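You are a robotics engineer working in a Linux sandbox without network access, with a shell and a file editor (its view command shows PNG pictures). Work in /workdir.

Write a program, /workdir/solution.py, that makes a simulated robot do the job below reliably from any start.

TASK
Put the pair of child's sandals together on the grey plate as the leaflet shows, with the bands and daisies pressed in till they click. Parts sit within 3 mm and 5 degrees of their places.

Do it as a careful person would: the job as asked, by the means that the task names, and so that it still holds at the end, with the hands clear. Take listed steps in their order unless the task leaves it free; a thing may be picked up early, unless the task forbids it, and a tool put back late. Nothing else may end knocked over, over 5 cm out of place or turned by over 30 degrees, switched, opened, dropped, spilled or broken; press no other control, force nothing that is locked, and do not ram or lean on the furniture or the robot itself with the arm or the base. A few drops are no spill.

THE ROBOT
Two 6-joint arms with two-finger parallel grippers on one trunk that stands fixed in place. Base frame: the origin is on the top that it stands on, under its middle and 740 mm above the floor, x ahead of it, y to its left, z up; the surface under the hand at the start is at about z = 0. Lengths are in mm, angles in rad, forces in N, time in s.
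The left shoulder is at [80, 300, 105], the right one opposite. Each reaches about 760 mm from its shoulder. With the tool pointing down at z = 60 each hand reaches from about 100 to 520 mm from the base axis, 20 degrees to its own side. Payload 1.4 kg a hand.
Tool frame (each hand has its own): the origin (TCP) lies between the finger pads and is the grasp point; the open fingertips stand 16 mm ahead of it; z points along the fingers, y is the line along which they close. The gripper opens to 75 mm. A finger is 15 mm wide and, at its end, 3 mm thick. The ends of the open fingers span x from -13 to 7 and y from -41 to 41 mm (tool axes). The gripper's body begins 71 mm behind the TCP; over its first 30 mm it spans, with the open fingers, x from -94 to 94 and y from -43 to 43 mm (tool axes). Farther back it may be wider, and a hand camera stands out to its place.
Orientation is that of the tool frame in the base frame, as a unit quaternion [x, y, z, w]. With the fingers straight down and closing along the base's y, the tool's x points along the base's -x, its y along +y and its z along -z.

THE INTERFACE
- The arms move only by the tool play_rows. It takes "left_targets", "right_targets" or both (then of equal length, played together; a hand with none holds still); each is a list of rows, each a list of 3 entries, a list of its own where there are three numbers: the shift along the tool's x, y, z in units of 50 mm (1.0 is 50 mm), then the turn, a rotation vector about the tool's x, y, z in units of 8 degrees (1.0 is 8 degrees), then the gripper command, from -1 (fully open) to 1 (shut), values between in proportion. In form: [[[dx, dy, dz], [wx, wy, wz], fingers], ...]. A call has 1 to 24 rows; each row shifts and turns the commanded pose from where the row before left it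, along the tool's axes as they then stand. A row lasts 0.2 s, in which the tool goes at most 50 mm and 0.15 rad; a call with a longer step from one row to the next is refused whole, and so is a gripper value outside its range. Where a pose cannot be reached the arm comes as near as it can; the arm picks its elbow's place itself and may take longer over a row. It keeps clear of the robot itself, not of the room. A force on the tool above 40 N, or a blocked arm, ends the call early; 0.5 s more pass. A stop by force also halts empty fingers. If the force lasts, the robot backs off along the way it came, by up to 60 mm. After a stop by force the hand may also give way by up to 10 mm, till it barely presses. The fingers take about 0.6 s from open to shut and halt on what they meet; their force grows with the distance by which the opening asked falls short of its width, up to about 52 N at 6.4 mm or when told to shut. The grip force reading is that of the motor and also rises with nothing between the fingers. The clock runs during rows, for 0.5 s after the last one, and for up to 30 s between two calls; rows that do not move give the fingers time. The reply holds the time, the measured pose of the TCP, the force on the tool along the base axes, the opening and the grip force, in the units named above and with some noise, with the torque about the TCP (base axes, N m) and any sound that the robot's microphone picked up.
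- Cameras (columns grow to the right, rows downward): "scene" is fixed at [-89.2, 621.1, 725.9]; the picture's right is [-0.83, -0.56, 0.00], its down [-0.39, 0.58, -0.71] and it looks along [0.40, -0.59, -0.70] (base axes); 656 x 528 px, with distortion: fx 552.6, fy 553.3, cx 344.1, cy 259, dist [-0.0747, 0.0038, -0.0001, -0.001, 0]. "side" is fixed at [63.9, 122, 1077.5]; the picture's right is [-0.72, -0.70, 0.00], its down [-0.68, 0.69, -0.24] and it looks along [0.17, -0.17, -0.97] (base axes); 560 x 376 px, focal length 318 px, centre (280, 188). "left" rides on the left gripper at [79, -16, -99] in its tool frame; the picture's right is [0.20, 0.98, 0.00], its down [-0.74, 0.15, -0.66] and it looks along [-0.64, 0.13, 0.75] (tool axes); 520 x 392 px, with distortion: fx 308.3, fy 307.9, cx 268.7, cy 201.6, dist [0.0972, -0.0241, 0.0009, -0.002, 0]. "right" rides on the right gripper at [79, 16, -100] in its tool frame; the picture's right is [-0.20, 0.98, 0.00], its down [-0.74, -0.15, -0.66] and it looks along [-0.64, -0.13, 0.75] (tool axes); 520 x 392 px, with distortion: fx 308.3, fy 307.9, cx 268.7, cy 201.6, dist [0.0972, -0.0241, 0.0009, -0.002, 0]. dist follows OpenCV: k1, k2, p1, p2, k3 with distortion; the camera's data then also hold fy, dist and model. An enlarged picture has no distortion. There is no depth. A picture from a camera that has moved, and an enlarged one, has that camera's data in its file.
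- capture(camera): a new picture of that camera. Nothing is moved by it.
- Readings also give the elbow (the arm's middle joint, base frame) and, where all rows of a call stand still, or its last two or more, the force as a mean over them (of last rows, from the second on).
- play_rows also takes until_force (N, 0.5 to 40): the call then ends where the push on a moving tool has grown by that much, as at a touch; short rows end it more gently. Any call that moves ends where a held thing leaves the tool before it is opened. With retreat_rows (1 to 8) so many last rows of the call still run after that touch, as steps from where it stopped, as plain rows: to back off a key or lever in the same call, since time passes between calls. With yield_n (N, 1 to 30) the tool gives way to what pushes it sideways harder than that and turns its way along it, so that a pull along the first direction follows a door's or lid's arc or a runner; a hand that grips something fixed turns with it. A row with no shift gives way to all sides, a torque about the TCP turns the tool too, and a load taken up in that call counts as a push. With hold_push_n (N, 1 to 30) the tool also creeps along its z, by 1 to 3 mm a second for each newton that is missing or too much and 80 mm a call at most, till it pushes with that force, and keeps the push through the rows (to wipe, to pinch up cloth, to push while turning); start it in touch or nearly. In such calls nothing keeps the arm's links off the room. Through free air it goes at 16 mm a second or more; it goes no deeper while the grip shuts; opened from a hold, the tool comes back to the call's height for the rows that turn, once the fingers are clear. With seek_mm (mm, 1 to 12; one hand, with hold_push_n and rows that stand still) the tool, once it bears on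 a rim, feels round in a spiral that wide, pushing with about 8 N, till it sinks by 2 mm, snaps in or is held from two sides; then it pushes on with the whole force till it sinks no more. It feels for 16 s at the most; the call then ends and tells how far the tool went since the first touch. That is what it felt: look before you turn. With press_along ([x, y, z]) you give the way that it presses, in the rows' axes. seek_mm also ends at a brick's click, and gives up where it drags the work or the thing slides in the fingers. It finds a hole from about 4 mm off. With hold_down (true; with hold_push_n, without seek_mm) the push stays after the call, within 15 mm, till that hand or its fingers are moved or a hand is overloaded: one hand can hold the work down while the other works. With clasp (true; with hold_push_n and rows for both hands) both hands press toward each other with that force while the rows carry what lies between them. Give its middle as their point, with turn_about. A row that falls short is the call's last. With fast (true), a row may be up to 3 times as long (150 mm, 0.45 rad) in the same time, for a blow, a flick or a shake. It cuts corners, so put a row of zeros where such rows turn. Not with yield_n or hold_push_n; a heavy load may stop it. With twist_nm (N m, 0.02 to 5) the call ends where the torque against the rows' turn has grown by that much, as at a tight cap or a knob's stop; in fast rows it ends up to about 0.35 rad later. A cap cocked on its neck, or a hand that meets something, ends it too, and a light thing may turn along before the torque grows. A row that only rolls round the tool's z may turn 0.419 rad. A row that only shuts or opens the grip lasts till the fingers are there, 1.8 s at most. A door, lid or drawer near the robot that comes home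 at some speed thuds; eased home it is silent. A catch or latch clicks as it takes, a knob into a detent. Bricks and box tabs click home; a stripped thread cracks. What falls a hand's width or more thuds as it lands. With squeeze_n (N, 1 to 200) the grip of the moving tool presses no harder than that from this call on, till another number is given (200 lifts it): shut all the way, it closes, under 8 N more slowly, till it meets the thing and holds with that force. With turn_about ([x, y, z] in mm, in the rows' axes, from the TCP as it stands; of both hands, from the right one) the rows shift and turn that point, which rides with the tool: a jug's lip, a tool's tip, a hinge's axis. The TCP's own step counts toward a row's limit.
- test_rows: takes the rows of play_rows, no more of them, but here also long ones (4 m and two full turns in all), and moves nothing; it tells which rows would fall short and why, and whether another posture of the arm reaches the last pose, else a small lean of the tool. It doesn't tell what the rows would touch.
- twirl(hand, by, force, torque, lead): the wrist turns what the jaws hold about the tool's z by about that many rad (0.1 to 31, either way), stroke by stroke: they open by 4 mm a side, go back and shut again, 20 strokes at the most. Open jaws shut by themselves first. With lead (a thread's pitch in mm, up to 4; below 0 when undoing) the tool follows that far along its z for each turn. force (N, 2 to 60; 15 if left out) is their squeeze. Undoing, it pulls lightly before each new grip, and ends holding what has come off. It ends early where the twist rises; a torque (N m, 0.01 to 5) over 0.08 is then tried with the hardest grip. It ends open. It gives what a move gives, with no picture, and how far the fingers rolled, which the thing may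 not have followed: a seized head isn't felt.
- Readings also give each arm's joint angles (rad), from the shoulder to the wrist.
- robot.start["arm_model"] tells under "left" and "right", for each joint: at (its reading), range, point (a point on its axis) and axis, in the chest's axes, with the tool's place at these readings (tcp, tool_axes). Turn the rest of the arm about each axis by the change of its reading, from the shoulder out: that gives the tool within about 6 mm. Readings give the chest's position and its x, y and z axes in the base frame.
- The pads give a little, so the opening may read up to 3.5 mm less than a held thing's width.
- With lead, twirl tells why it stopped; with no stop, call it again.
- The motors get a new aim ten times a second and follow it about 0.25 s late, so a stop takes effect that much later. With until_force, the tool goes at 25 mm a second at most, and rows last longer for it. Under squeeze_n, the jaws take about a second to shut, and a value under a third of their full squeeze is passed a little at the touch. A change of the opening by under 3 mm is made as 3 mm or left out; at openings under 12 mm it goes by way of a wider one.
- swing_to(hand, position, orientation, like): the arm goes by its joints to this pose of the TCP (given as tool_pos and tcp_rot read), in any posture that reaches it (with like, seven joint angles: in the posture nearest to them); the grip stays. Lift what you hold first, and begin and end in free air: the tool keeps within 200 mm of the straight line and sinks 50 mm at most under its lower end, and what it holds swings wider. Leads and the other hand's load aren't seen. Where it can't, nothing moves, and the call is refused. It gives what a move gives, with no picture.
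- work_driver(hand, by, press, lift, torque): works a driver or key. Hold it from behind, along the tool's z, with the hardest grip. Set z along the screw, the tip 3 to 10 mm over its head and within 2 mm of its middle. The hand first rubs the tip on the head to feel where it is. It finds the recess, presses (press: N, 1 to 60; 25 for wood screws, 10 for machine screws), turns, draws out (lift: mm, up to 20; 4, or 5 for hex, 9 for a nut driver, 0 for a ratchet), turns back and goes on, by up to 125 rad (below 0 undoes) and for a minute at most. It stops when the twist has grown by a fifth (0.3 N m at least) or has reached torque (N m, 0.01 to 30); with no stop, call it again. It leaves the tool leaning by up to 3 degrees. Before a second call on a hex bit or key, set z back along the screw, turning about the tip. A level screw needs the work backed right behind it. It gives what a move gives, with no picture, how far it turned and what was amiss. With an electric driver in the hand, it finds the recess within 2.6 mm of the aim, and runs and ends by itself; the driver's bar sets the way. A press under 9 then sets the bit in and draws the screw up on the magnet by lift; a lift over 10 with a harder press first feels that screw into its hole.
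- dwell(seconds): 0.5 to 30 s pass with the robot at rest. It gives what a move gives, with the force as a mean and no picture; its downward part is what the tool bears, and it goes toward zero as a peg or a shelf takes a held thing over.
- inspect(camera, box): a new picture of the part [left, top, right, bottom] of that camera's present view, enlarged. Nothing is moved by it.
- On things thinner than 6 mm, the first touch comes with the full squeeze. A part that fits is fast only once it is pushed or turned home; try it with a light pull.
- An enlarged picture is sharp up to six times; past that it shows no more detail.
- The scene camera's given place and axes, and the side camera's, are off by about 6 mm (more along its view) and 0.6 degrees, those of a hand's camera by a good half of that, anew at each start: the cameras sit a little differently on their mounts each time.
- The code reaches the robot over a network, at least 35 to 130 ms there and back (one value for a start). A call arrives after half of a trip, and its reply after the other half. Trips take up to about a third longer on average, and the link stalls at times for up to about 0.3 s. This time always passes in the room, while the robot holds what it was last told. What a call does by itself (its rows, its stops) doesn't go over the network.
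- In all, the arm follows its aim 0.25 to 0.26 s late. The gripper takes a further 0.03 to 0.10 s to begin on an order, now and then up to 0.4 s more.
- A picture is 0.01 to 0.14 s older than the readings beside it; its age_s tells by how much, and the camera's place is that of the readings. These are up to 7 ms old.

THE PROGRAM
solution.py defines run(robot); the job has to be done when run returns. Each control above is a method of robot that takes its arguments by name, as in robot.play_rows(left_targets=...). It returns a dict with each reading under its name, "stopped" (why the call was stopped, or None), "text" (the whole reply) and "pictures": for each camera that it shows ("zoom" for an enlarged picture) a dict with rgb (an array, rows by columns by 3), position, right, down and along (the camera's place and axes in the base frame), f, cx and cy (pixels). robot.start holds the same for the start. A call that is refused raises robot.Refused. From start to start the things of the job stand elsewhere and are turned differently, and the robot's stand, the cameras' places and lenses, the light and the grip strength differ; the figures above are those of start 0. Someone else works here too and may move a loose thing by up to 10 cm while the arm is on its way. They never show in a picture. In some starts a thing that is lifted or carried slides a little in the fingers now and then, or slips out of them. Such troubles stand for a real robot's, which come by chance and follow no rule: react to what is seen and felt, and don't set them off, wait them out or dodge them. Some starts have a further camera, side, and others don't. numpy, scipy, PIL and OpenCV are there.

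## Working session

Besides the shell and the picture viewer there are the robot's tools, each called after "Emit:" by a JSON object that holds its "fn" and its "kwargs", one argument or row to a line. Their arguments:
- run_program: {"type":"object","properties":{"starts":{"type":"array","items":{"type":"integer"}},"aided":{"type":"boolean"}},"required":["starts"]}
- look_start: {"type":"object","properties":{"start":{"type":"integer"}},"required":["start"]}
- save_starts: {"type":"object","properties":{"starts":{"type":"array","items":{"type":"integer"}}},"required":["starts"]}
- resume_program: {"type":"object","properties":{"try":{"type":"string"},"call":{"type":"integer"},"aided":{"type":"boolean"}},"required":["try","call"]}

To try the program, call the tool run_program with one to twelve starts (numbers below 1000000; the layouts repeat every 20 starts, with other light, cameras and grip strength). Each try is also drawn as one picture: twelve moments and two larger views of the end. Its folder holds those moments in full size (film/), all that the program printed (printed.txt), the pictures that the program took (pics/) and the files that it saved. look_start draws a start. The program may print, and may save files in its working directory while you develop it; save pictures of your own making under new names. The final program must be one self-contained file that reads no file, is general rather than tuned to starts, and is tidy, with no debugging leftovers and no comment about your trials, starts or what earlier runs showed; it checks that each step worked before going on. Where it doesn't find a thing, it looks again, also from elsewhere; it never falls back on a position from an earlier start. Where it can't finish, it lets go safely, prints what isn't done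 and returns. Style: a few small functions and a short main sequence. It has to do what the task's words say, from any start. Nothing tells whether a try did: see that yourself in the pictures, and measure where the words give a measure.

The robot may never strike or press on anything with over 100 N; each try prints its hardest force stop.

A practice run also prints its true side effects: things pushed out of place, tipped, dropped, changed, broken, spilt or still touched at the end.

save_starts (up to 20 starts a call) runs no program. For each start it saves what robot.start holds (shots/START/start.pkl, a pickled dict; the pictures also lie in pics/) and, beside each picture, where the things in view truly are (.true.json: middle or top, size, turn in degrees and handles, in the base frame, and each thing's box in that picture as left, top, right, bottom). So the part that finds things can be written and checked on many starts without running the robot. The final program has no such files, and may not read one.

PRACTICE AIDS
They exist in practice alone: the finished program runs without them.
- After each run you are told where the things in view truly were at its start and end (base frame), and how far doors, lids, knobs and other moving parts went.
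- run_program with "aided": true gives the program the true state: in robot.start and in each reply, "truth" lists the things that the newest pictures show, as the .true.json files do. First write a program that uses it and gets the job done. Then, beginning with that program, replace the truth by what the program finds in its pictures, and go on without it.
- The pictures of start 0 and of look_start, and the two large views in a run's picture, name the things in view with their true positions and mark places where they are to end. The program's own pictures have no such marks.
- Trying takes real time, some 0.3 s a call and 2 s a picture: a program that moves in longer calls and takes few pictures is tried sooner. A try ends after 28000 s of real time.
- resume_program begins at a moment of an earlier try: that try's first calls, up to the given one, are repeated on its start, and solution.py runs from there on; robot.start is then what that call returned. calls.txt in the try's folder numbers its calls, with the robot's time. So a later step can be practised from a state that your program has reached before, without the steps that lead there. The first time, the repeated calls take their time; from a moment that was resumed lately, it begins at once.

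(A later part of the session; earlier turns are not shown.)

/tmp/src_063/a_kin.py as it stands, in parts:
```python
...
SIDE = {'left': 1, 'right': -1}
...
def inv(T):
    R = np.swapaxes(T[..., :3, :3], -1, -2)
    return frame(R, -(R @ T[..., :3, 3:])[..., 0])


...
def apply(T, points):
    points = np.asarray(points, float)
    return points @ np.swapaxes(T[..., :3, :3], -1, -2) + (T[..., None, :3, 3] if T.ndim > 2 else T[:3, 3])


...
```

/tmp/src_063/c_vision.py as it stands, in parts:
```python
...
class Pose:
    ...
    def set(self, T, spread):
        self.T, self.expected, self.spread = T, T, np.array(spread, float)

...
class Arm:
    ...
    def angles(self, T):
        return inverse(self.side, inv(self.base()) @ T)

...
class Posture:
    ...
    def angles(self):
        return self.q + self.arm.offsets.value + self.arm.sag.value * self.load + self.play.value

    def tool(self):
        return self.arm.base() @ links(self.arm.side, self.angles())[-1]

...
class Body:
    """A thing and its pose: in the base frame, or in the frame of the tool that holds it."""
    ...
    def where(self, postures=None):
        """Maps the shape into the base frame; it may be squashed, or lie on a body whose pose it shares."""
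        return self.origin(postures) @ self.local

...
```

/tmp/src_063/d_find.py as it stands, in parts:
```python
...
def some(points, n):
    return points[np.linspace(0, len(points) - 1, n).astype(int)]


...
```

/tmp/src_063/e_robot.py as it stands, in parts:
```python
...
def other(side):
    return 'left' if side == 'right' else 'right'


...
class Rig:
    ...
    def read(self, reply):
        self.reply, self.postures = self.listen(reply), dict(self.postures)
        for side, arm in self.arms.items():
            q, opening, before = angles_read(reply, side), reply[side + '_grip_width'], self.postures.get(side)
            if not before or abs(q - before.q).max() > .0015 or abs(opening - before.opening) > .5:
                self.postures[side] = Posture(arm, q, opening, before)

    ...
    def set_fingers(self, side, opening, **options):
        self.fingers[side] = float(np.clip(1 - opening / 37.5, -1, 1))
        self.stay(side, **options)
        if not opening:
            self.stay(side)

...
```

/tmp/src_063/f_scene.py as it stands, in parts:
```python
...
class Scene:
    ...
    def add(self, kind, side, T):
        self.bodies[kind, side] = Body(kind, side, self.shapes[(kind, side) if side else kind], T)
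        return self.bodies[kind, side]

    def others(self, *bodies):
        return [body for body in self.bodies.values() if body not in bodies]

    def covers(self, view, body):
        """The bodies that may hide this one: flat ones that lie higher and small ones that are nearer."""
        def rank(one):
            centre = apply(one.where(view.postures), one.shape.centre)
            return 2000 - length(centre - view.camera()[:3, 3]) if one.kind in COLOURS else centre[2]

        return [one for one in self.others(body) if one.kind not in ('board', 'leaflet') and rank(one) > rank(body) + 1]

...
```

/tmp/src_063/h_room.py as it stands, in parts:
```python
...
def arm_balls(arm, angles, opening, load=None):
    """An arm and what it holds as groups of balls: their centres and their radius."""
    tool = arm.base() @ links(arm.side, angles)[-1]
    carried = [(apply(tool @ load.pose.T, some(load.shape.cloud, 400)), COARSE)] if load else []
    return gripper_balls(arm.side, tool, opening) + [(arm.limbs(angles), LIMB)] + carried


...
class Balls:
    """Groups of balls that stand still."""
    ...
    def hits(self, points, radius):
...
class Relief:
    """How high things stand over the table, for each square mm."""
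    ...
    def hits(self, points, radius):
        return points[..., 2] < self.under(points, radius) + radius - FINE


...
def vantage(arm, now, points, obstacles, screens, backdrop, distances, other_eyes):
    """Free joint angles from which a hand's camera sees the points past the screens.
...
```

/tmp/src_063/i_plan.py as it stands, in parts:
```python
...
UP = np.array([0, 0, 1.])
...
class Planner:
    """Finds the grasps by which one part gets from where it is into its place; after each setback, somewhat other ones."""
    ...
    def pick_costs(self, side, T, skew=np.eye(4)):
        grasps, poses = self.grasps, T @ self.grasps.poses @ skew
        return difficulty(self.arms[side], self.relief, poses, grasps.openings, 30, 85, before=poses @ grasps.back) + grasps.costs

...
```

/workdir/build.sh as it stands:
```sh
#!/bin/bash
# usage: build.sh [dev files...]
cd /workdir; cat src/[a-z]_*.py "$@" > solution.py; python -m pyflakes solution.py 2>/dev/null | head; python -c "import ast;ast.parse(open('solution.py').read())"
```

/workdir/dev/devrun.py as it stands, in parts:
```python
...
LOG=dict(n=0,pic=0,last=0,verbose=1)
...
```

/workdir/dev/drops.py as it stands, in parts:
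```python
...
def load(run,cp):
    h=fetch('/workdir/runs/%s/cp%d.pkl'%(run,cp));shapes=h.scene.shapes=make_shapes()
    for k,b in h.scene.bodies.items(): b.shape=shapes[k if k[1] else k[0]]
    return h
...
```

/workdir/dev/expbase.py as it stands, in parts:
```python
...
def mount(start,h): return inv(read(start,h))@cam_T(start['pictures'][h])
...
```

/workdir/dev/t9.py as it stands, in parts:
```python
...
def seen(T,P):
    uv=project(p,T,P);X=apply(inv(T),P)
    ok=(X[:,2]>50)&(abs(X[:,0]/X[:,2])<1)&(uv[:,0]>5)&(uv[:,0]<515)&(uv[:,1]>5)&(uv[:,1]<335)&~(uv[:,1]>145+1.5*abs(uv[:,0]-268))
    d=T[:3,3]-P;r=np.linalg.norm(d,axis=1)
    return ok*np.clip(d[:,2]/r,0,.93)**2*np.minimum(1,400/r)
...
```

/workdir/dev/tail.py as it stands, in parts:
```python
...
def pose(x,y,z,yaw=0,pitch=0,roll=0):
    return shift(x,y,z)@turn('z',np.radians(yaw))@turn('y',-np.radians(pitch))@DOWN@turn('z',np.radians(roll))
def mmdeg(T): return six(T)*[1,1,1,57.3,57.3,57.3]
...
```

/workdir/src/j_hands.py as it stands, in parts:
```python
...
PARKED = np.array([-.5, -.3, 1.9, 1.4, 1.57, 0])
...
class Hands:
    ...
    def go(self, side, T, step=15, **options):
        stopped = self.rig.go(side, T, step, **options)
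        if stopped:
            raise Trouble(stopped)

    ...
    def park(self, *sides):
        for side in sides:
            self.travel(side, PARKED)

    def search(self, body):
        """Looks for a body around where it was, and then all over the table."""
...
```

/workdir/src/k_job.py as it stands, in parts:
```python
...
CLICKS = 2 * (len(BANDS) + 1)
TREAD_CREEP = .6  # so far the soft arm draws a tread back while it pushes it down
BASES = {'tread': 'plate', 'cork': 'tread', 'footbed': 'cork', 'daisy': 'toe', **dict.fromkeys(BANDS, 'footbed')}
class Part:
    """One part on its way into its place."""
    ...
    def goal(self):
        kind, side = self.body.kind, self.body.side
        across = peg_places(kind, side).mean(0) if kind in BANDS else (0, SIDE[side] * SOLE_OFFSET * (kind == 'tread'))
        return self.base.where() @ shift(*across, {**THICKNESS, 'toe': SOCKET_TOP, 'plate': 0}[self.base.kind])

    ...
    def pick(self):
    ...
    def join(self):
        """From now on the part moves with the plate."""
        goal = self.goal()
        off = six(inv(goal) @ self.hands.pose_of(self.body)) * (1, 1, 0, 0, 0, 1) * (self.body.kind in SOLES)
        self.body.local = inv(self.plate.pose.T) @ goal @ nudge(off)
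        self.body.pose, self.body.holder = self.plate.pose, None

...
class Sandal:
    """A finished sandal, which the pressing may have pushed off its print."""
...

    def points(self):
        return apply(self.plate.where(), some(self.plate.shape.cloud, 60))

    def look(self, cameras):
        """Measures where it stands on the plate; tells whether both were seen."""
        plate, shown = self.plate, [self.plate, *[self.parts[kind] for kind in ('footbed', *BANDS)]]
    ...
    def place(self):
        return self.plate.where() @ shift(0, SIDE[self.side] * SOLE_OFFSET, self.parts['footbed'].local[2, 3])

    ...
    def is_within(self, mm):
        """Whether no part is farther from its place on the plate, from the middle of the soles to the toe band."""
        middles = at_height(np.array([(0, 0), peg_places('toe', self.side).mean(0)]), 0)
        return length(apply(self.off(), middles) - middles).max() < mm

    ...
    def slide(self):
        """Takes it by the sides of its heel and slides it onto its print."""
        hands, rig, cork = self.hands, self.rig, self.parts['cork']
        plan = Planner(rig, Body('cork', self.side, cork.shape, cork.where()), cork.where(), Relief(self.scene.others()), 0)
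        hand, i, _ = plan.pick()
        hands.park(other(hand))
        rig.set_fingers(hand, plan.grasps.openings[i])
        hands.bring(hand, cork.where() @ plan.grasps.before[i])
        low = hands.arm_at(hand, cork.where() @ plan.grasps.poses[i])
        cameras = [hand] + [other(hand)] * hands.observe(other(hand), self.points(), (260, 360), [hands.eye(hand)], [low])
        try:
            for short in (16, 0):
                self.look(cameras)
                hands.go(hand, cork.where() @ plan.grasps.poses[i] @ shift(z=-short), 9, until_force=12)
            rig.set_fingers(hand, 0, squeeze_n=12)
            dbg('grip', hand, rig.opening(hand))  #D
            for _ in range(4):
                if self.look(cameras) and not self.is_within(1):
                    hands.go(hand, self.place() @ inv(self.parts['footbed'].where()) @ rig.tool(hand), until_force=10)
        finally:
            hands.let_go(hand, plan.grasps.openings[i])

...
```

```bash
cd /workdir && cat > dev/slidetest.py <<'EOF'
import sys; sys.path.insert(0,'/workdir'); sys.path.insert(0,'/workdir/dev')
from drops import *
import glob,re
for run in sorted(glob.glob('/workdir/runs/06[34]_start*')):
    run=run.split('/')[-1]
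    cps=sorted(int(re.findall(r'cp(\d+)',f)[0]) for f in glob.glob('/workdir/runs/%s/cp*.pkl'%run))
    h=load(run,cps[-1]); plate=h.scene.bodies['plate',None]
    for s in SIDE:
        if h.scene.bodies['daisy',s].pose is not plate.pose:
            p=Part(h,'daisy',s); p.body.pose.T=p.goal(); p.join()
    out=[]
    for side in SIDE:
        sd=Sandal(h,side); cork=sd.parts['cork']
        plan=Planner(h.rig, Body('cork', side, cork.shape, cork.where()), cork.where(), Relief(h.scene.others()), 0)
        for hand in SIDE:
            c=plan.pick_costs(hand,cork.where())+plan.fitting[hand]; i=c.argmin()
            if not np.isfinite(c[i]): out.append('%s/%s: --'%(side[0],hand[0])); continue
            T=cork.where()@plan.grasps.poses[i]; B=cork.where()@plan.grasps.before[i]
            arm=h.rig.arms[other(hand)]
            mk=lambda T: Balls(arm_balls(h.rig.arms[hand],h.rig.arms[hand].angles(T),71))
            obstacles=[Relief(h.scene.others()),mk(B)]; low=mk(T); leaflet=h.scene.bodies['leaflet',None]
            backdrop = Balls([(apply(leaflet.pose.T, leaflet.shape.cloud), 6)])
            eye=(B@h.rig.arms[hand].mount.T)[:3,3]; n=[]
            for far in (1,1.25,1.6):
                n.append(len(list(itertools.islice(vantage(arm,PARKED,sd.points(),[*obstacles,low],[obstacles[0],low],backdrop,np.multiply((260,360),far),[eye]),4))))
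            out.append('%s/%s: %.1f %s'%(side[0],hand[0],c[i],n))
    print(run,mmdeg(plate.pose.T).round()[[0,1,5]],' | '.join(out),flush=True)
EOF
timeout 550 python dev/slidetest.py
```

```text
063_start121 [298.  33.   5.] l/l: 1.7 [0, 0, 2] | l/r: 1.8 [0, 0, 0] | r/l: 1.8 [0, 0, 0] | r/r: 1.8 [2, 4, 0]
063_start123 [304.  80.   3.] l/l: 1.8 [2, 4, 4] | l/r: 1.9 [0, 0, 0] | r/l: 1.8 [0, 0, 0] | r/r: 1.5 [4, 4, 0]
063_start124 [281. -22.   0.] l/l: 1.3 [0, 4, 2] | l/r: 1.6 [0, 0, 0] | r/l: 1.8 [0, 0, 0] | r/r: 1.3 [0, 4, 0]
063_start125 [260. -72.   1.] l/l: 1.2 [0, 0, 0] | l/r: -- | r/l: 1.4 [0, 0, 0] | r/r: 1.6 [0, 4, 4]
063_start126 [322.  -6.   1.] l/l: 1.8 [4, 4, 4] | l/r: 1.8 [0, 0, 0] | r/l: -- | r/r: 3.2 [0, 4, 0]
063_start128 [266. -18.   1.] l/l: 1.2 [0, 4, 0] | l/r: -- | r/l: 1.4 [0, 0, 0] | r/r: 1.6 [0, 0, 0]
063_start129 [261.  26.  -6.] l/l: 1.8 [4, 4, 4] | l/r: 1.4 [0, 0, 0] | r/l: -- | r/r: 1.2 [0, 3, 0]
063_start131 [268.  25.   0.] l/l: 1.7 [0, 3, 4] | l/r: 1.7 [0, 0, 0] | r/l: 3.1 [0, 0, 0] | r/r: 1.3 [0, 4, 0]
063_start132 [322. -64.  -3.] l/l: 1.8 [0, 4, 2] | l/r: 1.8 [0, 0, 0] | r/l: 1.8 [0, 0, 0] | r/r: 1.8 [0, 4, 4]
063_start135 [315. 122.  -6.] l/l: 1.8 [2, 4, 4] | l/r: 3.3 [0, 1, 0] | r/l: 1.8 [0, 0, 0] | r/r: 1.2 [4, 4, 0]
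063_start147 [294.  64.  -1.] l/l: 1.7 [0, 0, 4] | l/r: 1.9 [0, 0, 0] | r/l: 1.8 [0, 0, 0] | r/r: 1.6 [0, 4, 2]
063_start149 [260.  24.  -5.] l/l: 1.8 [0, 4, 3] | l/r: 1.4 [0, 0, 0] | r/l: -- | r/r: 1.2 [0, 0, 2]
064_start133 [262.  28.  -5.] l/l: 1.8 [4, 4, 4] | l/r: 1.2 [0, 0, 0] | r/l: -- | r/r: 1.1 [0, 4, 2]
064_start134 [247.  33.  -4.] l/l: 1.6 [0, 4, 4] | l/r: 1.2 [0, 0, 0] | r/l: -- | r/r: 1.1 [0, 4, 2]
064_start136 [282.  78.   1.] l/l: 1.8 [0, 4, 4] | l/r: 1.8 [0, 0, 0] | r/l: 1.8 [0, 0, 0] | r/r: 1.3 [2, 0, 0]
064_start137 [251. 123.   9.] l/l: 1.2 [4, 4, 4] | l/r: 2.0 [0, 0, 0] | r/l: 1.4 [0, 0, 0] | r/r: 1.5 [2, 2, 0]
064_start138 [283. -76.  -1.] l/l: 1.4 [0, 0, 0] | l/r: 1.8 [0, 0, 0] | r/l: 3.1 [0, 0, 0] | r/r: 3.0 [0, 4, 4]
064_start139 [280. 133.  -2.] l/l: 1.8 [4, 4, 4] | l/r: -- | r/l: 1.8 [0, 0, 0] | r/r: 1.2 [4, 0, 0]
064_start140 [307. -35.   1.] l/l: 1.6 [2, 4, 0] | l/r: 1.8 [0, 0, 0] | r/l: 1.8 [0, 0, 0] | r/r: 1.8 [0, 4, 4]
064_start141 [297.  33.   5.] l/l: 1.7 [0, 4, 4] | l/r: 1.8 [0, 0, 0] | r/l: 1.8 [0, 0, 0] | r/r: 1.8 [2, 4, 0]
064_start142 [245.   9.   1.] l/l: 1.2 [0, 3, 2] | l/r: 1.4 [0, 0, 0] | r/l: 1.5 [0, 0, 0] | r/r: 1.2 [0, 4, 0]
064_start148 [266. -19.   0.] l/l: 1.2 [0, 2, 0] | l/r: 3.2 [0, 0, 0] | r/l: 1.4 [0, 0, 0] | r/r: 1.6 [0, 4, 4]
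064_start150 [329. -74.   0.] l/l: 1.3 [0, 2, 0] | l/r: 1.8 [0, 0, 0] | r/l: 1.8 [0, 0, 0] | r/r: 1.7 [0, 4, 4]
064_start169 [262.  25.  -6.] l/l: 1.8 [4, 4, 4] | l/r: 1.4 [0, 0, 0] | r/l: -- | r/r: 1.2 [0, 0, 0]
```

```bash
cd /workdir && for s in 136 141 148; do echo == $s; grep "SANDAL" runs/064_start$s/printed.txt; done; for f in runs/06[234]_start*/printed.txt; do echo $f $(grep SANDAL $f | grep -v ", '" | sed 's/.*SANDAL//' | tr -s ' ' | tr '\n' ' ' | cut -c1-150); done
```

```text
== 136
[993] SANDAL left ['left'] [-1.2  1.   0.   0.  -0.   1.3]
[1000] SANDAL left ['right'] [-1.3  1.   0.   0.  -0.   1.1]
[1003] SANDAL left ['right'] [-1.1  1.  -0.   0.  -0.   1.1]
[1008] SANDAL left ['right'] [-2.7  1.1  0.   0.  -0.   1.2]
[1009] SANDAL left ['right'] [-3.1  1.   0.   0.  -0.   1.1]
[1010] SANDAL left ['right'] [-3.4  1.   0.   0.  -0.   1.1]
[1011] SANDAL left ['right'] [-3.4  0.8  0.   0.  -0.   1.1]
[1020] SANDAL left ['left'] [-1.4 -0.1  0.   0.  -0.   1.6]
[1027] SANDAL left ['right'] [-1.6  0.2  0.   0.  -0.   1.5]
[1030] SANDAL left ['right'] [-1.5  0.3 -0.   0.  -0.   1.4]
[1035] SANDAL left ['right'] [-1.8  0.5 -0.   0.  -0.   1.6]
[1036] SANDAL left ['right'] [-1.8  0.6  0.   0.  -0.   1.6]
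[1037] SANDAL left ['right'] [-1.8  0.6  0.   0.  -0.   1.5]
[1038] SANDAL left ['right'] [-2.   0.5  0.   0.  -0.   1.6]
[1047] SANDAL left ['left'] [-1.1  0.5  0.   0.  -0.   1.6]
[1054] SANDAL left ['right'] [-1.1  0.3  0.   0.  -0.   1.2]
[1057] SANDAL left ['right'] [-1.5  0.5  0.   0.  -0.   1.3]
[1062] SANDAL left ['right'] [-1.7  0.5  0.   0.  -0.   1.5]
[1063] SANDAL left ['right'] [-1.7  0.6 -0.   0.  -0.   1.5]
[1064] SANDAL left ['right'] [-1.8  0.5  0.   0.  -0.   1.5]
[1065] SANDAL left ['right'] [-1.9  0.6 -0.   0.  -0.   1.5]
[1074] SANDAL left ['left'] [-0.6  0.4  0.   0.  -0.   1.4]
[1080] SANDAL right ['right'] [-1.4  1.9  0.   0.  -0.  -1.1]
[1087] SANDAL right ['right', 'left'] [-0.2  0.9 -0.   0.  -0.  -0.5]
[1091] SANDAL right ['right', 'left'] [ 0.1  1.1  0.   0.   0.  -0.4]
[1097] SANDAL right ['right', 'left'] [ 0.1  1.1  0.   0.   0.  -0.5]
[1101] SANDAL right ['right', 'left'] [ 0.1  1.   0.   0.   0.  -0.6]
[1103] SANDAL right ['right', 'left'] [ 0.2  0.9  0.   0.   0.  -0.6]
[1105] SANDAL right ['right', 'left'] [ 0.3  0.9 -0.   0.   0.  -0.7]
[1113] SANDAL right ['right'] [-0.9  1.7 -0.   0.   0.  -1.4]
== 141
[916] SANDAL left ['left'] [-1.1  0.8  0.   0.  -0.   0.8]
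[922] SANDAL right ['right'] [-1.8 -0.8  0.   0.  -0.  -1. ]
[929] SANDAL right ['right', 'left'] [-1.8 -1.  -0.   0.  -0.  -0.9]
[933] SANDAL right ['right', 'left'] [-1.7 -1.1  0.   0.  -0.  -0.9]
[939] SANDAL right ['right', 'left'] [-1.6 -1.2  0.   0.  -0.  -0.9]
[943] SANDAL right ['right', 'left'] [-1.5 -1.2 -0.   0.  -0.  -0.9]
[947] SANDAL right ['right', 'left'] [-1.4 -1.1  0.   0.  -0.  -0.9]
[951] SANDAL right ['right', 'left'] [-1.2 -0.9  0.   0.  -0.  -0.7]
[961] SANDAL right ['right'] [-0.9 -0.3  0.   0.  -0.  -0.3]
== 148
[961] SANDAL left ['left'] [-1.4  1.2  0.  -0.  -0.   1.1]
[970] SANDAL left ['left', 'right'] [-1.5  0.8  0.  -0.  -0.   1.1]
[974] SANDAL left ['left', 'right'] [-1.6  0.8 -0.  -0.   0.   1.1]
[980] SANDAL left ['left', 'right'] [-1.6  0.4  0.  -0.  -0.   1.7]
[984] SANDAL left ['left', 'right'] [-0.7  0.5 -0.  -0.  -0.   1.3]
[988] SANDAL left ['left', 'right'] [-0.5  1.   0.  -0.   0.   0.6]
[992] SANDAL left ['left', 'right'] [-0.3  1.3  0.   0.   0.  -0. ]
[1002] SANDAL left ['left'] [ 0.6 -0.4  0.   0.  -0.  -0.6]
[1008] SANDAL right ['right'] [-1.8  0.2  0.   0.   0.  -0.9]
runs/062_start104/printed.txt left ['left'] [-1.3 -2.3 0. -0. -0. -0.1] left ['left'] [ 0.2 -0.5 0. 0. 0. -0.3] right ['right'] [-0.4 -0.9 -0. 0. -0. -0. ]
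runs/063_start121/printed.txt left ['left'] [-1.3 -0. -0. 0. -0. 0.8] right ['right'] [-1.5 -1.2 -0. 0. -0. -0.9]
runs/063_start123/printed.txt left ['left'] [-1.5 -0.3 0. 0. -0. 0.2] right ['right'] [-0.9 -0.7 -0. -0. -0. -0.4]
runs/063_start124/printed.txt left ['left'] [-1. -0. 0. -0. -0. -0.2] right ['right'] [-0.4 -0.1 -0. -0. -0. -0.1]
runs/063_start125/printed.txt left ['left'] [-1.1 0.7 0. 0. 0. 0.8] right ['right'] [-1.3 -0.3 0. -0. -0. -0.8]
runs/063_start126/printed.txt left ['left'] [-0.5 0.4 0. 0. -0. 0.6] right ['right'] [ 0.1 0.1 -0. -0. -0. -0.4]
runs/063_start128/printed.txt left ['left'] [-1.8 1. 0. 0. 0. 1. ] right ['right'] [-1.7 -0.4 0. 0. -0. -0.6]
runs/063_start129/printed.txt left ['left'] [-1.7 0.2 0. 0. -0. -0. ] right ['right'] [-1.9 0.4 0. -0. -0. -0.5]
runs/063_start131/printed.txt left ['left'] [-1.9 -0.6 0. 0. -0. -0. ] right ['right'] [-1.4 0.4 0. 0. -0. -0.4]
runs/063_start132/printed.txt left ['left'] [-1.4 -0.9 0. 0. -0. -0.2] right ['right'] [-1. -0.7 0. -0. -0. -1.1]
runs/063_start135/printed.txt left ['left'] [-1. -1.2 0. 0. -0. -0.5] right ['right'] [ 0.1 0.5 0. 0. -0. -0.6]
runs/063_start147/printed.txt left ['left'] [-1.1 0.7 0. -0. 0. 0.3] right ['right'] [-1.1 0.7 0. 0. -0. -0.2]
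runs/063_start149/printed.txt left ['left'] [-1.7 0.8 0. 0. -0. 1. ] right ['right'] [-1.2 0.7 0. 0. -0. -0.1]
runs/064_start133/printed.txt left ['left'] [-1.4 0.2 0. 0. -0. 0.4] right ['right'] [ 0. -1.2 0. 0. -0. -0.2]
runs/064_start134/printed.txt left ['left'] [-0.8 0. 0. 0. -0. 0. ] right ['right'] [-0.5 0.5 -0. -0. -0. -0.5]
runs/064_start136/printed.txt left ['left'] [-1.2 1. 0. 0. -0. 1.3] left ['right'] [-1.3 1. 0. 0. -0. 1.1] left ['right'] [-1.1 1. -0. 0. -0. 1.1] left ['right'] [-2.7 1.1 0. 0
runs/064_start137/printed.txt left ['left'] [-2. -0.1 0. 0. -0. 0.3] right ['right'] [-0.5 0.7 0. -0. 0. -0.7]
runs/064_start138/printed.txt left ['left'] [ 0.3 0. 0. -0. -0. 0.4] right ['right'] [-1.9 -0.2 0. 0. -0. -0.7]
runs/064_start139/printed.txt left ['left'] [ 0.1 -0.1 0. 0. -0. 0.2] right ['right'] [-0.1 0.2 -0. -0. -0. -0.2]
runs/064_start140/printed.txt left ['left'] [-1.2 0.7 -0. 0. -0. 0.8] right ['right'] [-1.8 -0.1 0. -0. -0. -0.3]
runs/064_start141/printed.txt left ['left'] [-1.1 0.8 0. 0. -0. 0.8] right ['right'] [-1.8 -0.8 0. 0. -0. -1. ] right ['right'] [-0.9 -0.3 0. 0. -0. -0.3]
runs/064_start142/printed.txt left ['left'] [-0.7 0.1 0. 0. 0. 0.2] right ['right'] [-0.4 -0.1 0. -0. 0. -0.5]
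runs/064_start148/printed.txt left ['left'] [-1.4 1.2 0. -0. -0. 1.1] left ['left'] [ 0.6 -0.4 0. 0. -0. -0.6] right ['right'] [-1.8 0.2 0. 0. 0. -0.9]
runs/064_start150/printed.txt left ['left'] [-0.5 -0.4 0. -0. -0. -0. ] right ['right'] [ 0.1 0.5 0. -0. -0. -0.6]
runs/064_start169/printed.txt left ['left'] [-2.2 0.3 0. 0. -0. 1. ] left ['right'] [-2.4 0.6 0. 0. -0. 1. ] left ['right'] [-2.3 0.6 0. 0. -0. 1. ] left ['right'] [-2.2 1.2 0.
```

```bash
cd /workdir && ls runs/064_start169 | grep -v "^[rs][0-9]\|^cp" ; cat > dev/bias.py <<'EOF'
import glob,re,numpy as np
A={}
for f in sorted(glob.glob('/workdir/runs/06[34]_start*/printed.txt')):
    cur=None;last=None;seen=set()
    for l in open(f):
        if l.startswith('== checkpoint'):
            if cur and last is not None: A.setdefault(cur,[]).append(last)
            cur=tuple(re.findall(r"'(\w+)'",l));last=None
        m=re.search(r'miss \[([^\]]*)\]',l)
        if m: last=np.array(m[1].split(),float)
        m=re.search(r"SANDAL (\w+) .*\] \[([^\]]*)\]",l)
        if m and m[1] not in seen: seen.add(m[1]);A.setdefault(('final',m[1]),[]).append(np.array(m[2].split(),float))
for k,v in A.items():
    if k[0] in('tread','cork','footbed','final'): v=np.array(v)[:,[0,1,5]];print(k,len(v),v.mean(0).round(2),v.std(0).round(2))
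EOF
python dev/bias.py
```

```text
calls.txt
film
film.png
pics
printed.txt
solution.py
('tread', 'left') 24 [-1.07  0.4   0.27] [0.6  0.58 0.26]
('tread', 'right') 24 [-0.89 -0.11 -0.26] [0.61 0.74 0.19]
('cork', 'left') 24 [-0.35  0.14  0.24] [0.38 0.38 0.16]
('cork', 'right') 24 [-0.35 -0.22 -0.32] [0.38 0.33 0.18]
('footbed', 'left') 24 [-0.1  -0.06  0.  ] [0.3  0.29 0.14]
('footbed', 'right') 24 [-0.16  0.28  0.07] [0.48 0.27 0.16]
('final', 'left') 24 [-1.17  0.19  0.43] [0.6  0.6  0.47]
('final', 'right') 24 [-0.96  0.05 -0.57] [0.69 0.68 0.3 ]
```

```bash
cd /workdir && cat > dev/bias2.py <<'EOF'
import glob,re,numpy as np
for pat in ('059','06[01]','063','064'):
  A={}
  for f in sorted(glob.glob('/workdir/runs/%s_start*/printed.txt'%pat)):
    cur=None;L=[]
    for l in open(f):
        if l.startswith('== checkpoint'):
            if cur and cur[0]=='tread' and len(L)>3: A.setdefault(cur,[]).append(L[-4:])
            cur=tuple(re.findall(r"'(\w+)'",l));L=[]
        m=re.search(r'miss \[([^\]]*)\]',l)
        if m: L.append(np.array(m[1].split(),float))
  for k,v in A.items():
    v=np.array(v)[:,:,[0,1,2,5]];print(pat,k,len(v));print(np.c_[v.mean(0).round(2),v.std(0).round(2)])
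EOF
python dev/bias2.py; grep -c TREAD_CREEP runs/06[34]_start1*/solution.py | head -30 | tr '\n' ' '; sed -n 1,30p runs/064_start169/printed.txt | cut -c1-200
```

```text
063 ('tread', 'left') 12
[[ 0.39  0.38 11.41 -0.03  0.66  0.95  0.79  0.14]
 [-1.42  0.28 -0.54 -0.07  0.65  0.95  0.67  0.1 ]
 [-1.19  0.39  0.21  0.1   0.63  0.88  0.28  0.25]
 [-1.08  0.23  0.38  0.26  0.6   0.63  0.18  0.3 ]]
063 ('tread', 'right') 12
[[ 0.09 -0.04 11.3   0.03  0.67  0.59  0.72  0.16]
 [-0.87 -0.31 -0.03  0.05  0.83  1.12  0.99  0.17]
 [-0.85 -0.25  0.54  0.04  0.72  0.96  0.86  0.14]
 [-0.72 -0.19  0.11 -0.22  0.65  0.75  0.35  0.19]]
064 ('tread', 'left') 12
[[-0.18  0.12 11.1  -0.07  0.84  0.56  0.73  0.14]
 [-1.25  0.92 -0.26 -0.15  0.67  0.59  0.74  0.19]
 [-1.13  0.98  0.35  0.06  0.58  0.5   0.25  0.18]
 [-1.06  0.57  0.55  0.28  0.6   0.47  0.06  0.2 ]]
064 ('tread', 'right') 12
[[ 0.19  0.35 11.16 -0.13  0.68  0.73  0.78  0.13]
 [-0.85 -0.08 -0.4   0.03  0.85  0.99  0.61  0.11]
 [-1.16  0.03  0.17 -0.1   0.54  0.87  0.31  0.11]
 [-1.07 -0.03  0.13 -0.3   0.52  0.71  0.22  0.19]]
runs/063_start121/solution.py:0 runs/063_start123/solution.py:0 runs/063_start124/solution.py:0 runs/063_start125/solution.py:0 runs/063_start126/solution.py:0 runs/063_start128/solution.py:0 runs/063_start129/solution.py:0 runs/063_start131/solution.py:0 runs/063_start132/solution.py:0 runs/063_start135/solution.py:0 runs/063_start147/solution.py:0 runs/063_start149/solution.py:0 runs/064_start133/solution.py:2 runs/064_start134/solution.py:2 runs/064_start136/solution.py:2 runs/064_start137/solution.py:2 runs/064_start138/solution.py:2 runs/064_start139/solution.py:2 runs/064_start140/solution.py:2 runs/064_start141/solution.py:2 runs/064_start142/solution.py:2 runs/064_start148/solution.py:2 runs/064_start150/solution.py:2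 runs/064_start169/solution.py:2 [88] calibrated [('cork', [1.0, 816.0]), ('footbed', [0.86, 956.0]), ('cork', [1.0, 816.0]), ('footbed', [0.98, 1140.0]), ('plate', [0.9, 3028.0])]
== checkpoint 87 (0, 'tread', 'left') t=100
[88] pick tread left left [-34.    3.2   0.7] 55.7 tilt 0.0 at [268. 209.  16.   0.   0.   0.] skew [0. 0. 0.] cost 0.17
[94]  refine 1 tread 0.97/100 [-1.2, -0.1, 0.2, -0.5, 0.1, 0.2]
[97]  refine 2 tread 0.97/104 [0.3, 0.2, -0.4, 0.0, 0.0, 0.1]
[99] closed in [-1.19 -0.47  0.44  0.22  0.13 -0.27] None
[101] grip left width 50.2 for 55.7 force 10.2
[104]  refine 3 tread 0.85/54 [1.1, -0.3, 0.3, -1.4, 0.2, 0.1]
[110]  refine 4 tread 0.81/182 [-0.5, -0.7, -1.3, 1.2, 0.3, -0.1] | plate 0.95/211 [-1.3, -0.2, -0.1, 0.0, -0.1, 0.0]
[110]    miss [ 2.2 -2.2 30.5  0.8  0.9 -0.6] 4.1
[114]  refine 5 tread 0.92/204 [-0.5, -0.4, -0.2, 0.2, 0.1, -0.2] | plate 0.94/212 [0.4, -0.1, 0.5, -0.1, -0.1, 0.0]
[114]    miss [-1.1  0.3 15.8  0.6  0.4 -0.3] 1.4
[118]  refine 6 tread 0.94/203 [-0.0, 0.4, -0.2, -0.0, 0.0, -0.0] | plate 0.94/216 [-0.1, -0.2, 0.1, -0.1, 0.0, -0.0]
[118]    miss [-0.4  1.2 10.8  0.  -0.   0.2] 1.6
[122] in None None
[122]    miss [-2.   2.2 -1.6  0.4  0.6  0.1] 3.2
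[124]  refine 7 tread 0.89/181 [0.2, -0.4, 0.8, 0.0, -0.3, 0.1] | plate 0.95/200 [-0.1, -0.3, -0.8, -0.1, 0.1, -0.1]
[124]    miss [-1.7  2.2  0.   0.5  0.2  0.3] 3.3
[128]  refine 8 tread 0.91/205 [0.9, 0.7, -0.6, 0.1, 0.0, 0.2] | plate 0.94/212 [-0.4, 0.2, 0.6, 0.1, -0.0, -0.0]
[128]    miss [-0.8  1.5 16.9 -0.  -0.1  0.3] 2.3
[132]  refine 9 tread 0.94/201 [0.1, 0.3, 0.1, -0.2, 0.1, -0.0] | plate 0.96/219 [0.3, 0.1, -0.0, -0.0, -0.0, 0.1]
[132]    miss [ 0.1 -0.3 12.4 -0.2 -0.   0.1] 0.6
[135] in stopped in row 3  None
[135]    miss [-0.7  1.3 -0.2  0.1  0.1  0.1] 1.6
[137]  refine 10 tread 0.89/184 [-0.7, -0.6, 0.2, 0.3, 0.1, -0.0] | plate 0.95/206 [0.3, -0.2, -0.0, -0.1, -0.0, -0.1]
[137]    miss [-1.8  0.8  0.1  0.5  0.2  0.1] 2.1
[142]  refine 11 tread 0.93/260 [-0.4, -0.2, 0.5, -0.1, -0.1, 0.2] | plate 0.96/169 [-0.2, 0.2, 0.1, -0.1, 0.2, 0.1]
[142]    miss [-1.9  0.4  0.6  0.4 -0.   0.2] 2.2
== checkpoint 140 (1, 'tread', 'right') t=179
[142] pick tread right left [-34.   -3.2   2.2] 55.7 tilt 0.0 at [ 177. -112.    8.   -0.   -1. -155.] skew [0. 0. 0.] cost 0.7700000000000001
```

```bash
cd /workdir && python - <<'EOF'
import re
p='src/k_job.py'; s=open(p).read()
s=s.replace("""    def points(self):
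        return apply(self.plate.where(), some(self.plate.shape.cloud, 60))
""","""    def points(self):
        \"\"\"Points on it and on the plate that nothing covers.\"\"\"
        points = np.vstack([apply(body.where(), some(body.shape.cloud, n)) for body, n in ((self.plate, 120), (self.parts['footbed'], 50))])
        return points[~Relief(self.scene.others()).hits(points + 5 * UP, 0)]
""")
s=s.replace("""        hand, i, _ = plan.pick()
        hands.park(other(hand))
        rig.set_fingers(hand, plan.grasps.openings[i])""","""        reaching_across = [(other(self.side), i) for i in range(len(plan.grasps.poses))]
        hand, i, _ = plan.pick(shunned=reaching_across)
        hands.park(other(hand))
        rig.set_fingers(hand, plan.grasps.openings[i])""")
s=s.replace("""            for _ in range(4):
                if self.look(cameras) and not self.is_within(1):
                    hands.go(hand, self.place() @ inv(self.parts['footbed'].where()) @ rig.tool(hand), until_force=10)""",
"""            for attempt in range(6):
                if (not self.look(cameras) and attempt) or self.is_within(1):
                    break
                hands.go(hand, self.place() @ inv(self.parts['footbed'].where()) @ rig.tool(hand), until_force=10)""")
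s=s.replace("TREAD_CREEP = .6 ","TREAD_CREEP = 1.4 ")
open(p,'w').write(s)
EOF
./build.sh dev/tail.py dev/devrun.py; sed -i "s/out=\[\]/out=[len(Sandal(h,'left').points())]/; s/' | '.join(out)/' | '.join(map(str,out))/" dev/slidetest.py; timeout 550 python dev/slidetest.py
```

```text
063_start121 [298.  33.   5.] 76 | l/l: 1.7 [4, 4, 4] | l/r: 1.8 [4, 4, 0] | r/l: 1.8 [4, 4, 4] | r/r: 1.8 [4, 4, 4]
063_start123 [304.  80.   3.] 76 | l/l: 1.8 [4, 4, 4] | l/r: 1.9 [2, 2, 0] | r/l: 1.8 [4, 4, 4] | r/r: 1.5 [4, 4, 4]
063_start124 [281. -22.   0.] 75 | l/l: 1.3 [4, 4, 4] | l/r: 1.6 [4, 4, 4] | r/l: 1.8 [4, 4, 0] | r/r: 1.3 [4, 4, 4]
063_start125 [260. -72.   1.] 77 | l/l: 1.2 [4, 4, 0] | l/r: -- | r/l: 1.4 [4, 0, 0] | r/r: 1.6 [4, 4, 4]
063_start126 [322.  -6.   1.] 74 | l/l: 1.8 [4, 4, 4] | l/r: 1.8 [4, 4, 4] | r/l: -- | r/r: 3.2 [4, 4, 4]
063_start128 [266. -18.   1.] 77 | l/l: 1.2 [4, 4, 4] | l/r: -- | r/l: 1.4 [4, 4, 0] | r/r: 1.6 [4, 4, 4]
063_start129 [261.  26.  -6.] 76 | l/l: 1.8 [4, 4, 4] | l/r: 1.4 [4, 4, 0] | r/l: -- | r/r: 1.2 [4, 4, 4]
063_start131 [268.  25.   0.] 76 | l/l: 1.7 [4, 4, 4] | l/r: 1.7 [4, 4, 4] | r/l: 3.1 [4, 4, 4] | r/r: 1.3 [4, 4, 4]
063_start132 [322. -64.  -3.] 75 | l/l: 1.8 [4, 4, 4] | l/r: 1.8 [4, 4, 4] | r/l: 1.8 [4, 4, 0] | r/r: 1.8 [4, 4, 4]
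063_start135 [315. 122.  -6.] 76 | l/l: 1.8 [4, 4, 4] | l/r: 3.3 [4, 2, 0] | r/l: 1.8 [4, 4, 4] | r/r: 1.2 [4, 4, 0]
063_start147 [294.  64.  -1.] 74 | l/l: 1.7 [4, 4, 4] | l/r: 1.9 [3, 0, 0] | r/l: 1.8 [4, 4, 4] | r/r: 1.6 [4, 4, 4]
063_start149 [260.  24.  -5.] 76 | l/l: 1.8 [4, 4, 4] | l/r: 1.4 [4, 4, 0] | r/l: -- | r/r: 1.2 [4, 4, 4]
064_start133 [262.  28.  -5.] 76 | l/l: 1.8 [4, 4, 4] | l/r: 1.2 [4, 4, 0] | r/l: -- | r/r: 1.1 [4, 4, 4]
064_start134 [247.  33.  -4.] 75 | l/l: 1.6 [4, 4, 4] | l/r: 1.2 [4, 4, 0] | r/l: -- | r/r: 1.1 [4, 4, 4]
064_start136 [282.  78.   1.] 77 | l/l: 1.8 [4, 4, 4] | l/r: 1.8 [4, 4, 0] | r/l: 1.8 [4, 4, 4] | r/r: 1.3 [4, 4, 2]
064_start137 [251. 123.   9.] 76 | l/l: 1.2 [4, 4, 4] | l/r: 2.0 [4, 0, 0] | r/l: 1.4 [4, 4, 4] | r/r: 1.5 [4, 4, 0]
064_start138 [283. -76.  -1.] 77 | l/l: 1.4 [4, 4, 0] | l/r: 1.8 [4, 4, 4] | r/l: 3.1 [4, 0, 0] | r/r: 3.0 [4, 4, 4]
064_start139 [280. 133.  -2.] 74 | l/l: 1.8 [4, 4, 4] | l/r: -- | r/l: 1.8 [4, 4, 4] | r/r: 1.2 [4, 2, 0]
064_start140 [307. -35.   1.] 75 | l/l: 1.6 [4, 4, 4] | l/r: 1.8 [4, 4, 4] | r/l: 1.8 [4, 4, 0] | r/r: 1.8 [4, 4, 4]
064_start141 [297.  33.   5.] 75 | l/l: 1.7 [4, 4, 4] | l/r: 1.8 [4, 3, 0] | r/l: 1.8 [4, 4, 2] | r/r: 1.8 [4, 4, 4]
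064_start142 [245.   9.   1.] 75 | l/l: 1.2 [4, 4, 4] | l/r: 1.4 [4, 4, 0] | r/l: 1.5 [4, 4, 0] | r/r: 1.2 [4, 4, 4]
064_start148 [266. -19.   0.] 74 | l/l: 1.2 [4, 4, 3] | l/r: 3.2 [4, 4, 4] | r/l: 1.4 [4, 4, 0] | r/r: 1.6 [4, 4, 4]
064_start150 [329. -74.   0.] 74 | l/l: 1.3 [4, 4, 2] | l/r: 1.8 [4, 4, 4] | r/l: 1.8 [4, 3, 0] | r/r: 1.7 [4, 4, 4]
064_start169 [262.  25.  -6.] 75 | l/l: 1.8 [4, 4, 4] | l/r: 1.4 [4, 4, 0] | r/l: -- | r/r: 1.2 [4, 4, 4]
```

```bash
cd /workdir && cat >> dev/devrun.py <<'EOF'
_check=Sandal.check
def check(self):
    ok=_check(self); first=not hasattr(self,'seen'); self.seen=1
    return ok and not (first and LOG['cfg'].get('slide') and not self.is_within(LOG['cfg']['slide']))
Sandal.check=check
EOF
echo '{"slide":1.3}' > dev/cfg.json; ./build.sh dev/tail.py dev/devrun.py; df -h /workdir | tail -1
```

```text
/dev/vda        252G   39G   43G  48% /
```

Emit:
{"fn": "run_program", "kwargs": {
  "starts": [143,144,145,146,151,152,153,154,155,156,157,189]
}}

```text
start 143: the program ran to its end; ended at 1143 s after 986 calls; force stops 0; side effects: none; picture: runs/065_start143/film.png
truly, at the start (base frame, mm): sandal assembly plate middle [311.0, 77.0, 8.0], turned -87.0 degrees; left sandal tread middle [235.0, 227.0, 25.0], turned -17.0 degrees; left cork platform middle [323.0, 357.0, 23.0], turned 0.0 degrees; left footbed middle [323.0, 457.0, 19.0], turned 0.0 degrees; right sandal tread middle [282.0, -75.0, 27.0], turned 18.0 degrees; right cork platform middle [321.0, -207.0, 23.0], turned 0.0 degrees; right footbed middle [321.0, -307.0, 19.0], turned 0.0 degrees; instep band middle [533.0, 436.0, 13.0], turned -152.0 degrees; middle band middle [501.0, 253.0, 32.0], turned 0.0 degrees; left toe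 band middle [507.0, 352.0, 20.0], turned -77.0 degrees; daisy stud middle [450.0, 308.0, 21.0], turned -90.0 degrees; instep band middle [520.0, -395.0, 8.0], turned 123.0 degrees; middle band middle [499.0, -102.0, 32.0], turned 0.0 degrees; right toe band middle [499.0, -212.0, 31.0], turned 0.0 degrees; daisy stud middle [455.0, -248.0, 15.0], turned 154.0 degrees; left sandal parts board middle [365.0, 358.0, 11.0], turned -90.0 degrees
truly, at the end (base frame, mm): sandal assembly plate middle [311.0, 77.0, 8.0], turned -87.0 degrees; left sandal tread middle [309.0, 127.0, 21.0], turned 3.0 degrees; left cork platform middle [309.0, 127.0, 21.0], turned 3.0 degrees; left footbed middle [309.0, 127.0, 31.0], turned 3.0 degrees; right sandal tread middle [314.0, 27.0, 21.0], turned 3.0 degrees; right cork platform middle [314.0, 27.0, 21.0], turned 2.0 degrees; right footbed middle [314.0, 27.0, 31.0], turned 2.0 degrees; instep band middle [302.0, 131.0, 51.0], turned -177.0 degrees; middle band middle [342.0, 129.0, 43.0], turned -177.0 degrees; left toe band middle [381.0, 129.0, 42.0], turned -177.0 degrees; daisy stud middle [381.0, 129.0, 64.0], turned -87.0 degrees; instep band middle [307.0, 23.0, 51.0], turned 3.0 degrees; middle band middle [347.0, 28.0, 43.0], turned 2.0 degrees; right toe band middle [386.0, 32.0, 42.0], turned 2.0 degrees; daisy stud middle [386.0, 32.0, 64.0], turned -148.0 degrees; left sandal parts board middle [366.0, 358.0, 11.0], turned -90.0 degrees
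 right 2
[965]  refine 164 plate 0.76/76 [0.0, 0.0, 0.0, 0.0, 0.0, 0.0] | footbed 0.97/101 [0.0, 0.0, 0.0, 0.0, 0.0, 0.0] | instep 0.67/175  | middle 0.82/142  | toe 0.70/67 
[965] SANDAL right ['right', 'left'] [ 0.  -1.   0.   0.  -0.  -0.2]
[969]  refine 165 plate 0.79/74 [0.0, 0.0, 0.0, 0.0, 0.0, 0.0] | footbed 0.89/85 [0.0, 0.0, 0.0, 0.0, 0.0, 0.0] | instep 0.70/175  | middle 0.89/159  | toe 0.73/70 
[969] SANDAL right ['right', 'left'] [ 0.2 -1.   0.   0.  -0.  -0.2]
[973] grip right 57.4
[975]  refine 166 plate 0.77/67 [0.0, 0.0, 0.0, 0.0, 0.0, 0.0] | footbed 0.67/49 [0.0, 0.0, 0.0, 0.0, 0.0, 0.0] | instep 0.79/193  | middle 0.84/162  | toe 0.72/69 
[975] SANDAL right ['right', 'left'] [ 0.2 -0.6  0.   0.  -0.  -0.2]
[983] way right 2
[984]  refine 167 plate 0.94/73 [0.0, 0.0, 0.0, 0.0, 0.0, 0.0] | footbed 0.98/134 [0.0, 0.0, 0.0, 0.0, 0.0, 0.0] | instep 0.79/105  | middle 0.90/149  | toe 0.90/71 
[984] SANDAL right ['right'] [ 0.  -0.5  0.   0.  -0.  -0.5]
Both sandals are put together.
.                                                                                                                                                                                                                                                                                                                                                                                                                                                                                                                                                                                                                                                                                                                                                                                                                                                                                                                                                                                                                                                                                                                                                                                                                                                                                                                                                                                                                                             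                                                             
clicks 8 troubles 1 errors 0 heard []

start 144: the program ran to its end; ended at 1301 s after 1122 calls; force stops 0; side effects: none; picture: runs/065_start144/film.png
truly, at the start (base frame, mm): sandal assembly plate middle [280.0, -25.0, 8.0], turned -90.0 degrees; left sandal tread middle [205.0, 102.0, 25.0], turned 149.0 degrees; left cork platform middle [273.0, 251.0, 23.0], turned 0.0 degrees; left footbed middle [274.0, 351.0, 19.0], turned 0.0 degrees; right sandal tread middle [304.0, -161.0, 26.0], turned 173.0 degrees; right cork platform middle [273.0, -307.0, 23.0], turned 0.0 degrees; right footbed middle [273.0, -407.0, 19.0], turned 0.0 degrees; instep band middle [480.0, 411.0, 8.0], turned 42.0 degrees; middle band middle [451.0, 145.0, 32.0], turned 0.0 degrees; left toe band middle [451.0, 255.0, 31.0], turned 0.0 degrees; daisy stud middle [388.0, 167.0, 15.0], turned 93.0 degrees; instep band middle [451.0, -418.0, 40.0], turned 0.0 degrees; middle band middle [451.0, -203.0, 32.0], turned 0.0 degrees; right toe band middle [412.0, -328.0, 16.0], turned -64.0 degrees; daisy stud middle [409.0, -443.0, 15.0], turned -144.0 degrees; right sandal parts board middle [315.0, -308.0, 11.0], turned -90.0 degrees
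truly, at the end (base frame, mm): sandal assembly plate middle [280.0, -25.0, 8.0], turned -90.0 degrees; left sandal tread middle [280.0, 24.0, 21.0], turned 0.0 degrees; left cork platform middle [280.0, 24.0, 21.0], turned 0.0 degrees; left footbed middle [280.0, 24.0, 31.0], turned 0.0 degrees; right sandal tread middle [280.0, -76.0, 21.0], turned 0.0 degrees; right cork platform middle [280.0, -76.0, 21.0], turned 0.0 degrees; right footbed middle [280.0, -76.0, 31.0], turned 0.0 degrees; instep band middle [274.0, 28.0, 51.0], turned -180.0 degrees; middle band middle [314.0, 24.0, 43.0], turned 0.0 degrees; left toe band middle [353.0, 22.0, 42.0], turned 0.0 degrees; daisy stud middle [353.0, 22.0, 64.0], turned 150.0 degrees; instep band middle [274.0, -80.0, 51.0], turned 0.0 degrees; middle band middle [314.0, -77.0, 43.0], turned -180.0 degrees; right toe band middle [353.0, -74.0, 42.0], turned 180.0 degrees; daisy stud middle [353.0, -74.0, 64.0], turned -91.0 degrees; duster middle [214.0, 505.0, 19.0], its own corners [[283.0, 550.0, 1.0], [262.0, 476.0, 18.0], [124.0, 454.0, 1.0], [127.0, 536.0, 11.0]], 24% lying open
eft ['left', 'right'] [-0.8 -1.1  0.  -0.   0.   0.3]
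[1102]  refine 171 plate 0.89/75 [0.0, 0.0, 0.0, 0.0, 0.0, 0.0] | footbed 0.82/65 [0.0, 0.0, 0.0, 0.0, 0.0, 0.0] | instep 0.67/158  | middle 0.93/155  | toe 0.88/81 
[1102] SANDAL left ['left', 'right'] [-0.4 -1.1  0.  -0.   0.   0.4]
[1106]  refine 172 plate 0.83/66 [0.0, 0.0, 0.0, 0.0, 0.0, 0.0] | footbed 0.80/64 [0.0, 0.0, 0.0, 0.0, 0.0, 0.0] | instep 0.72/168  | middle 0.92/151  | toe 0.91/82 
[1106] SANDAL left ['left', 'right'] [ 0.3 -0.5  0.  -0.   0.   0.3]
[1114]  refine 173 plate 0.96/70 [0.0, 0.0, 0.0, 0.0, 0.0, 0.0] | footbed 0.91/95 [0.0, 0.0, 0.0, 0.0, 0.0, 0.0] | instep 0.69/109  | middle 0.93/131  | toe 0.87/86 
[1114] SANDAL left ['left'] [ 0.2 -1.  -0.  -0.   0.   0.2]
[1120]  refine 174 plate 0.95/66 [0.0, 0.0, 0.0, 0.0, 0.0, 0.0] | footbed 0.98/130 [0.0, 0.0, 0.0, 0.0, 0.0, 0.0] | instep 0.88/134  | middle 0.95/139  | toe 0.89/62 
[1120] SANDAL right ['right'] [-0.5 -1.   0.  -0.  -0.  -0.2]
Both sandals are put together.
.                                                                                                                                                                                                                                                                                                                                                                                                                                                                                                                                                                                                                                                                                                                                                                                                                                                                                                                                                                                                                                                                                                                                                                                                                                                                                                                                                                                                                                                                                                   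       
clicks 8 troubles 1 errors 0 heard []

start 145: the program ran to its end; ended at 1153 s after 992 calls; force stops 0; side effects: none; picture: runs/065_start145/film.png
truly, at the start (base frame, mm): sandal assembly plate middle [267.0, -71.0, 8.0], turned -89.0 degrees; left sandal tread middle [188.0, 54.0, 25.0], turned 35.0 degrees; left cork platform middle [257.0, 211.0, 23.0], turned 1.0 degrees; left footbed middle [256.0, 311.0, 19.0], turned 1.0 degrees; right sandal tread middle [296.0, -215.0, 25.0], turned 7.0 degrees; right cork platform middle [274.0, -365.0, 23.0], turned 1.0 degrees; right footbed middle [275.0, -465.0, 19.0], turned 1.0 degrees; instep band middle [407.0, 365.0, 13.0], turned -132.0 degrees; middle band middle [436.0, 109.0, 32.0], turned 1.0 degrees; left toe band middle [545.0, 198.0, 8.0], turned 82.0 degrees; daisy stud middle [348.0, 69.0, 15.0], turned -19.0 degrees; instep band middle [463.0, -466.0, 20.0], turned -19.0 degrees; middle band middle [450.0, -258.0, 32.0], turned 1.0 degrees; right toe band middle [453.0, -415.0, 15.0], turned -40.0 degrees; daisy stud middle [394.0, -294.0, 15.0], turned 7.0 degrees; right sandal parts board middle [316.0, -365.0, 11.0], turned -89.0 degrees
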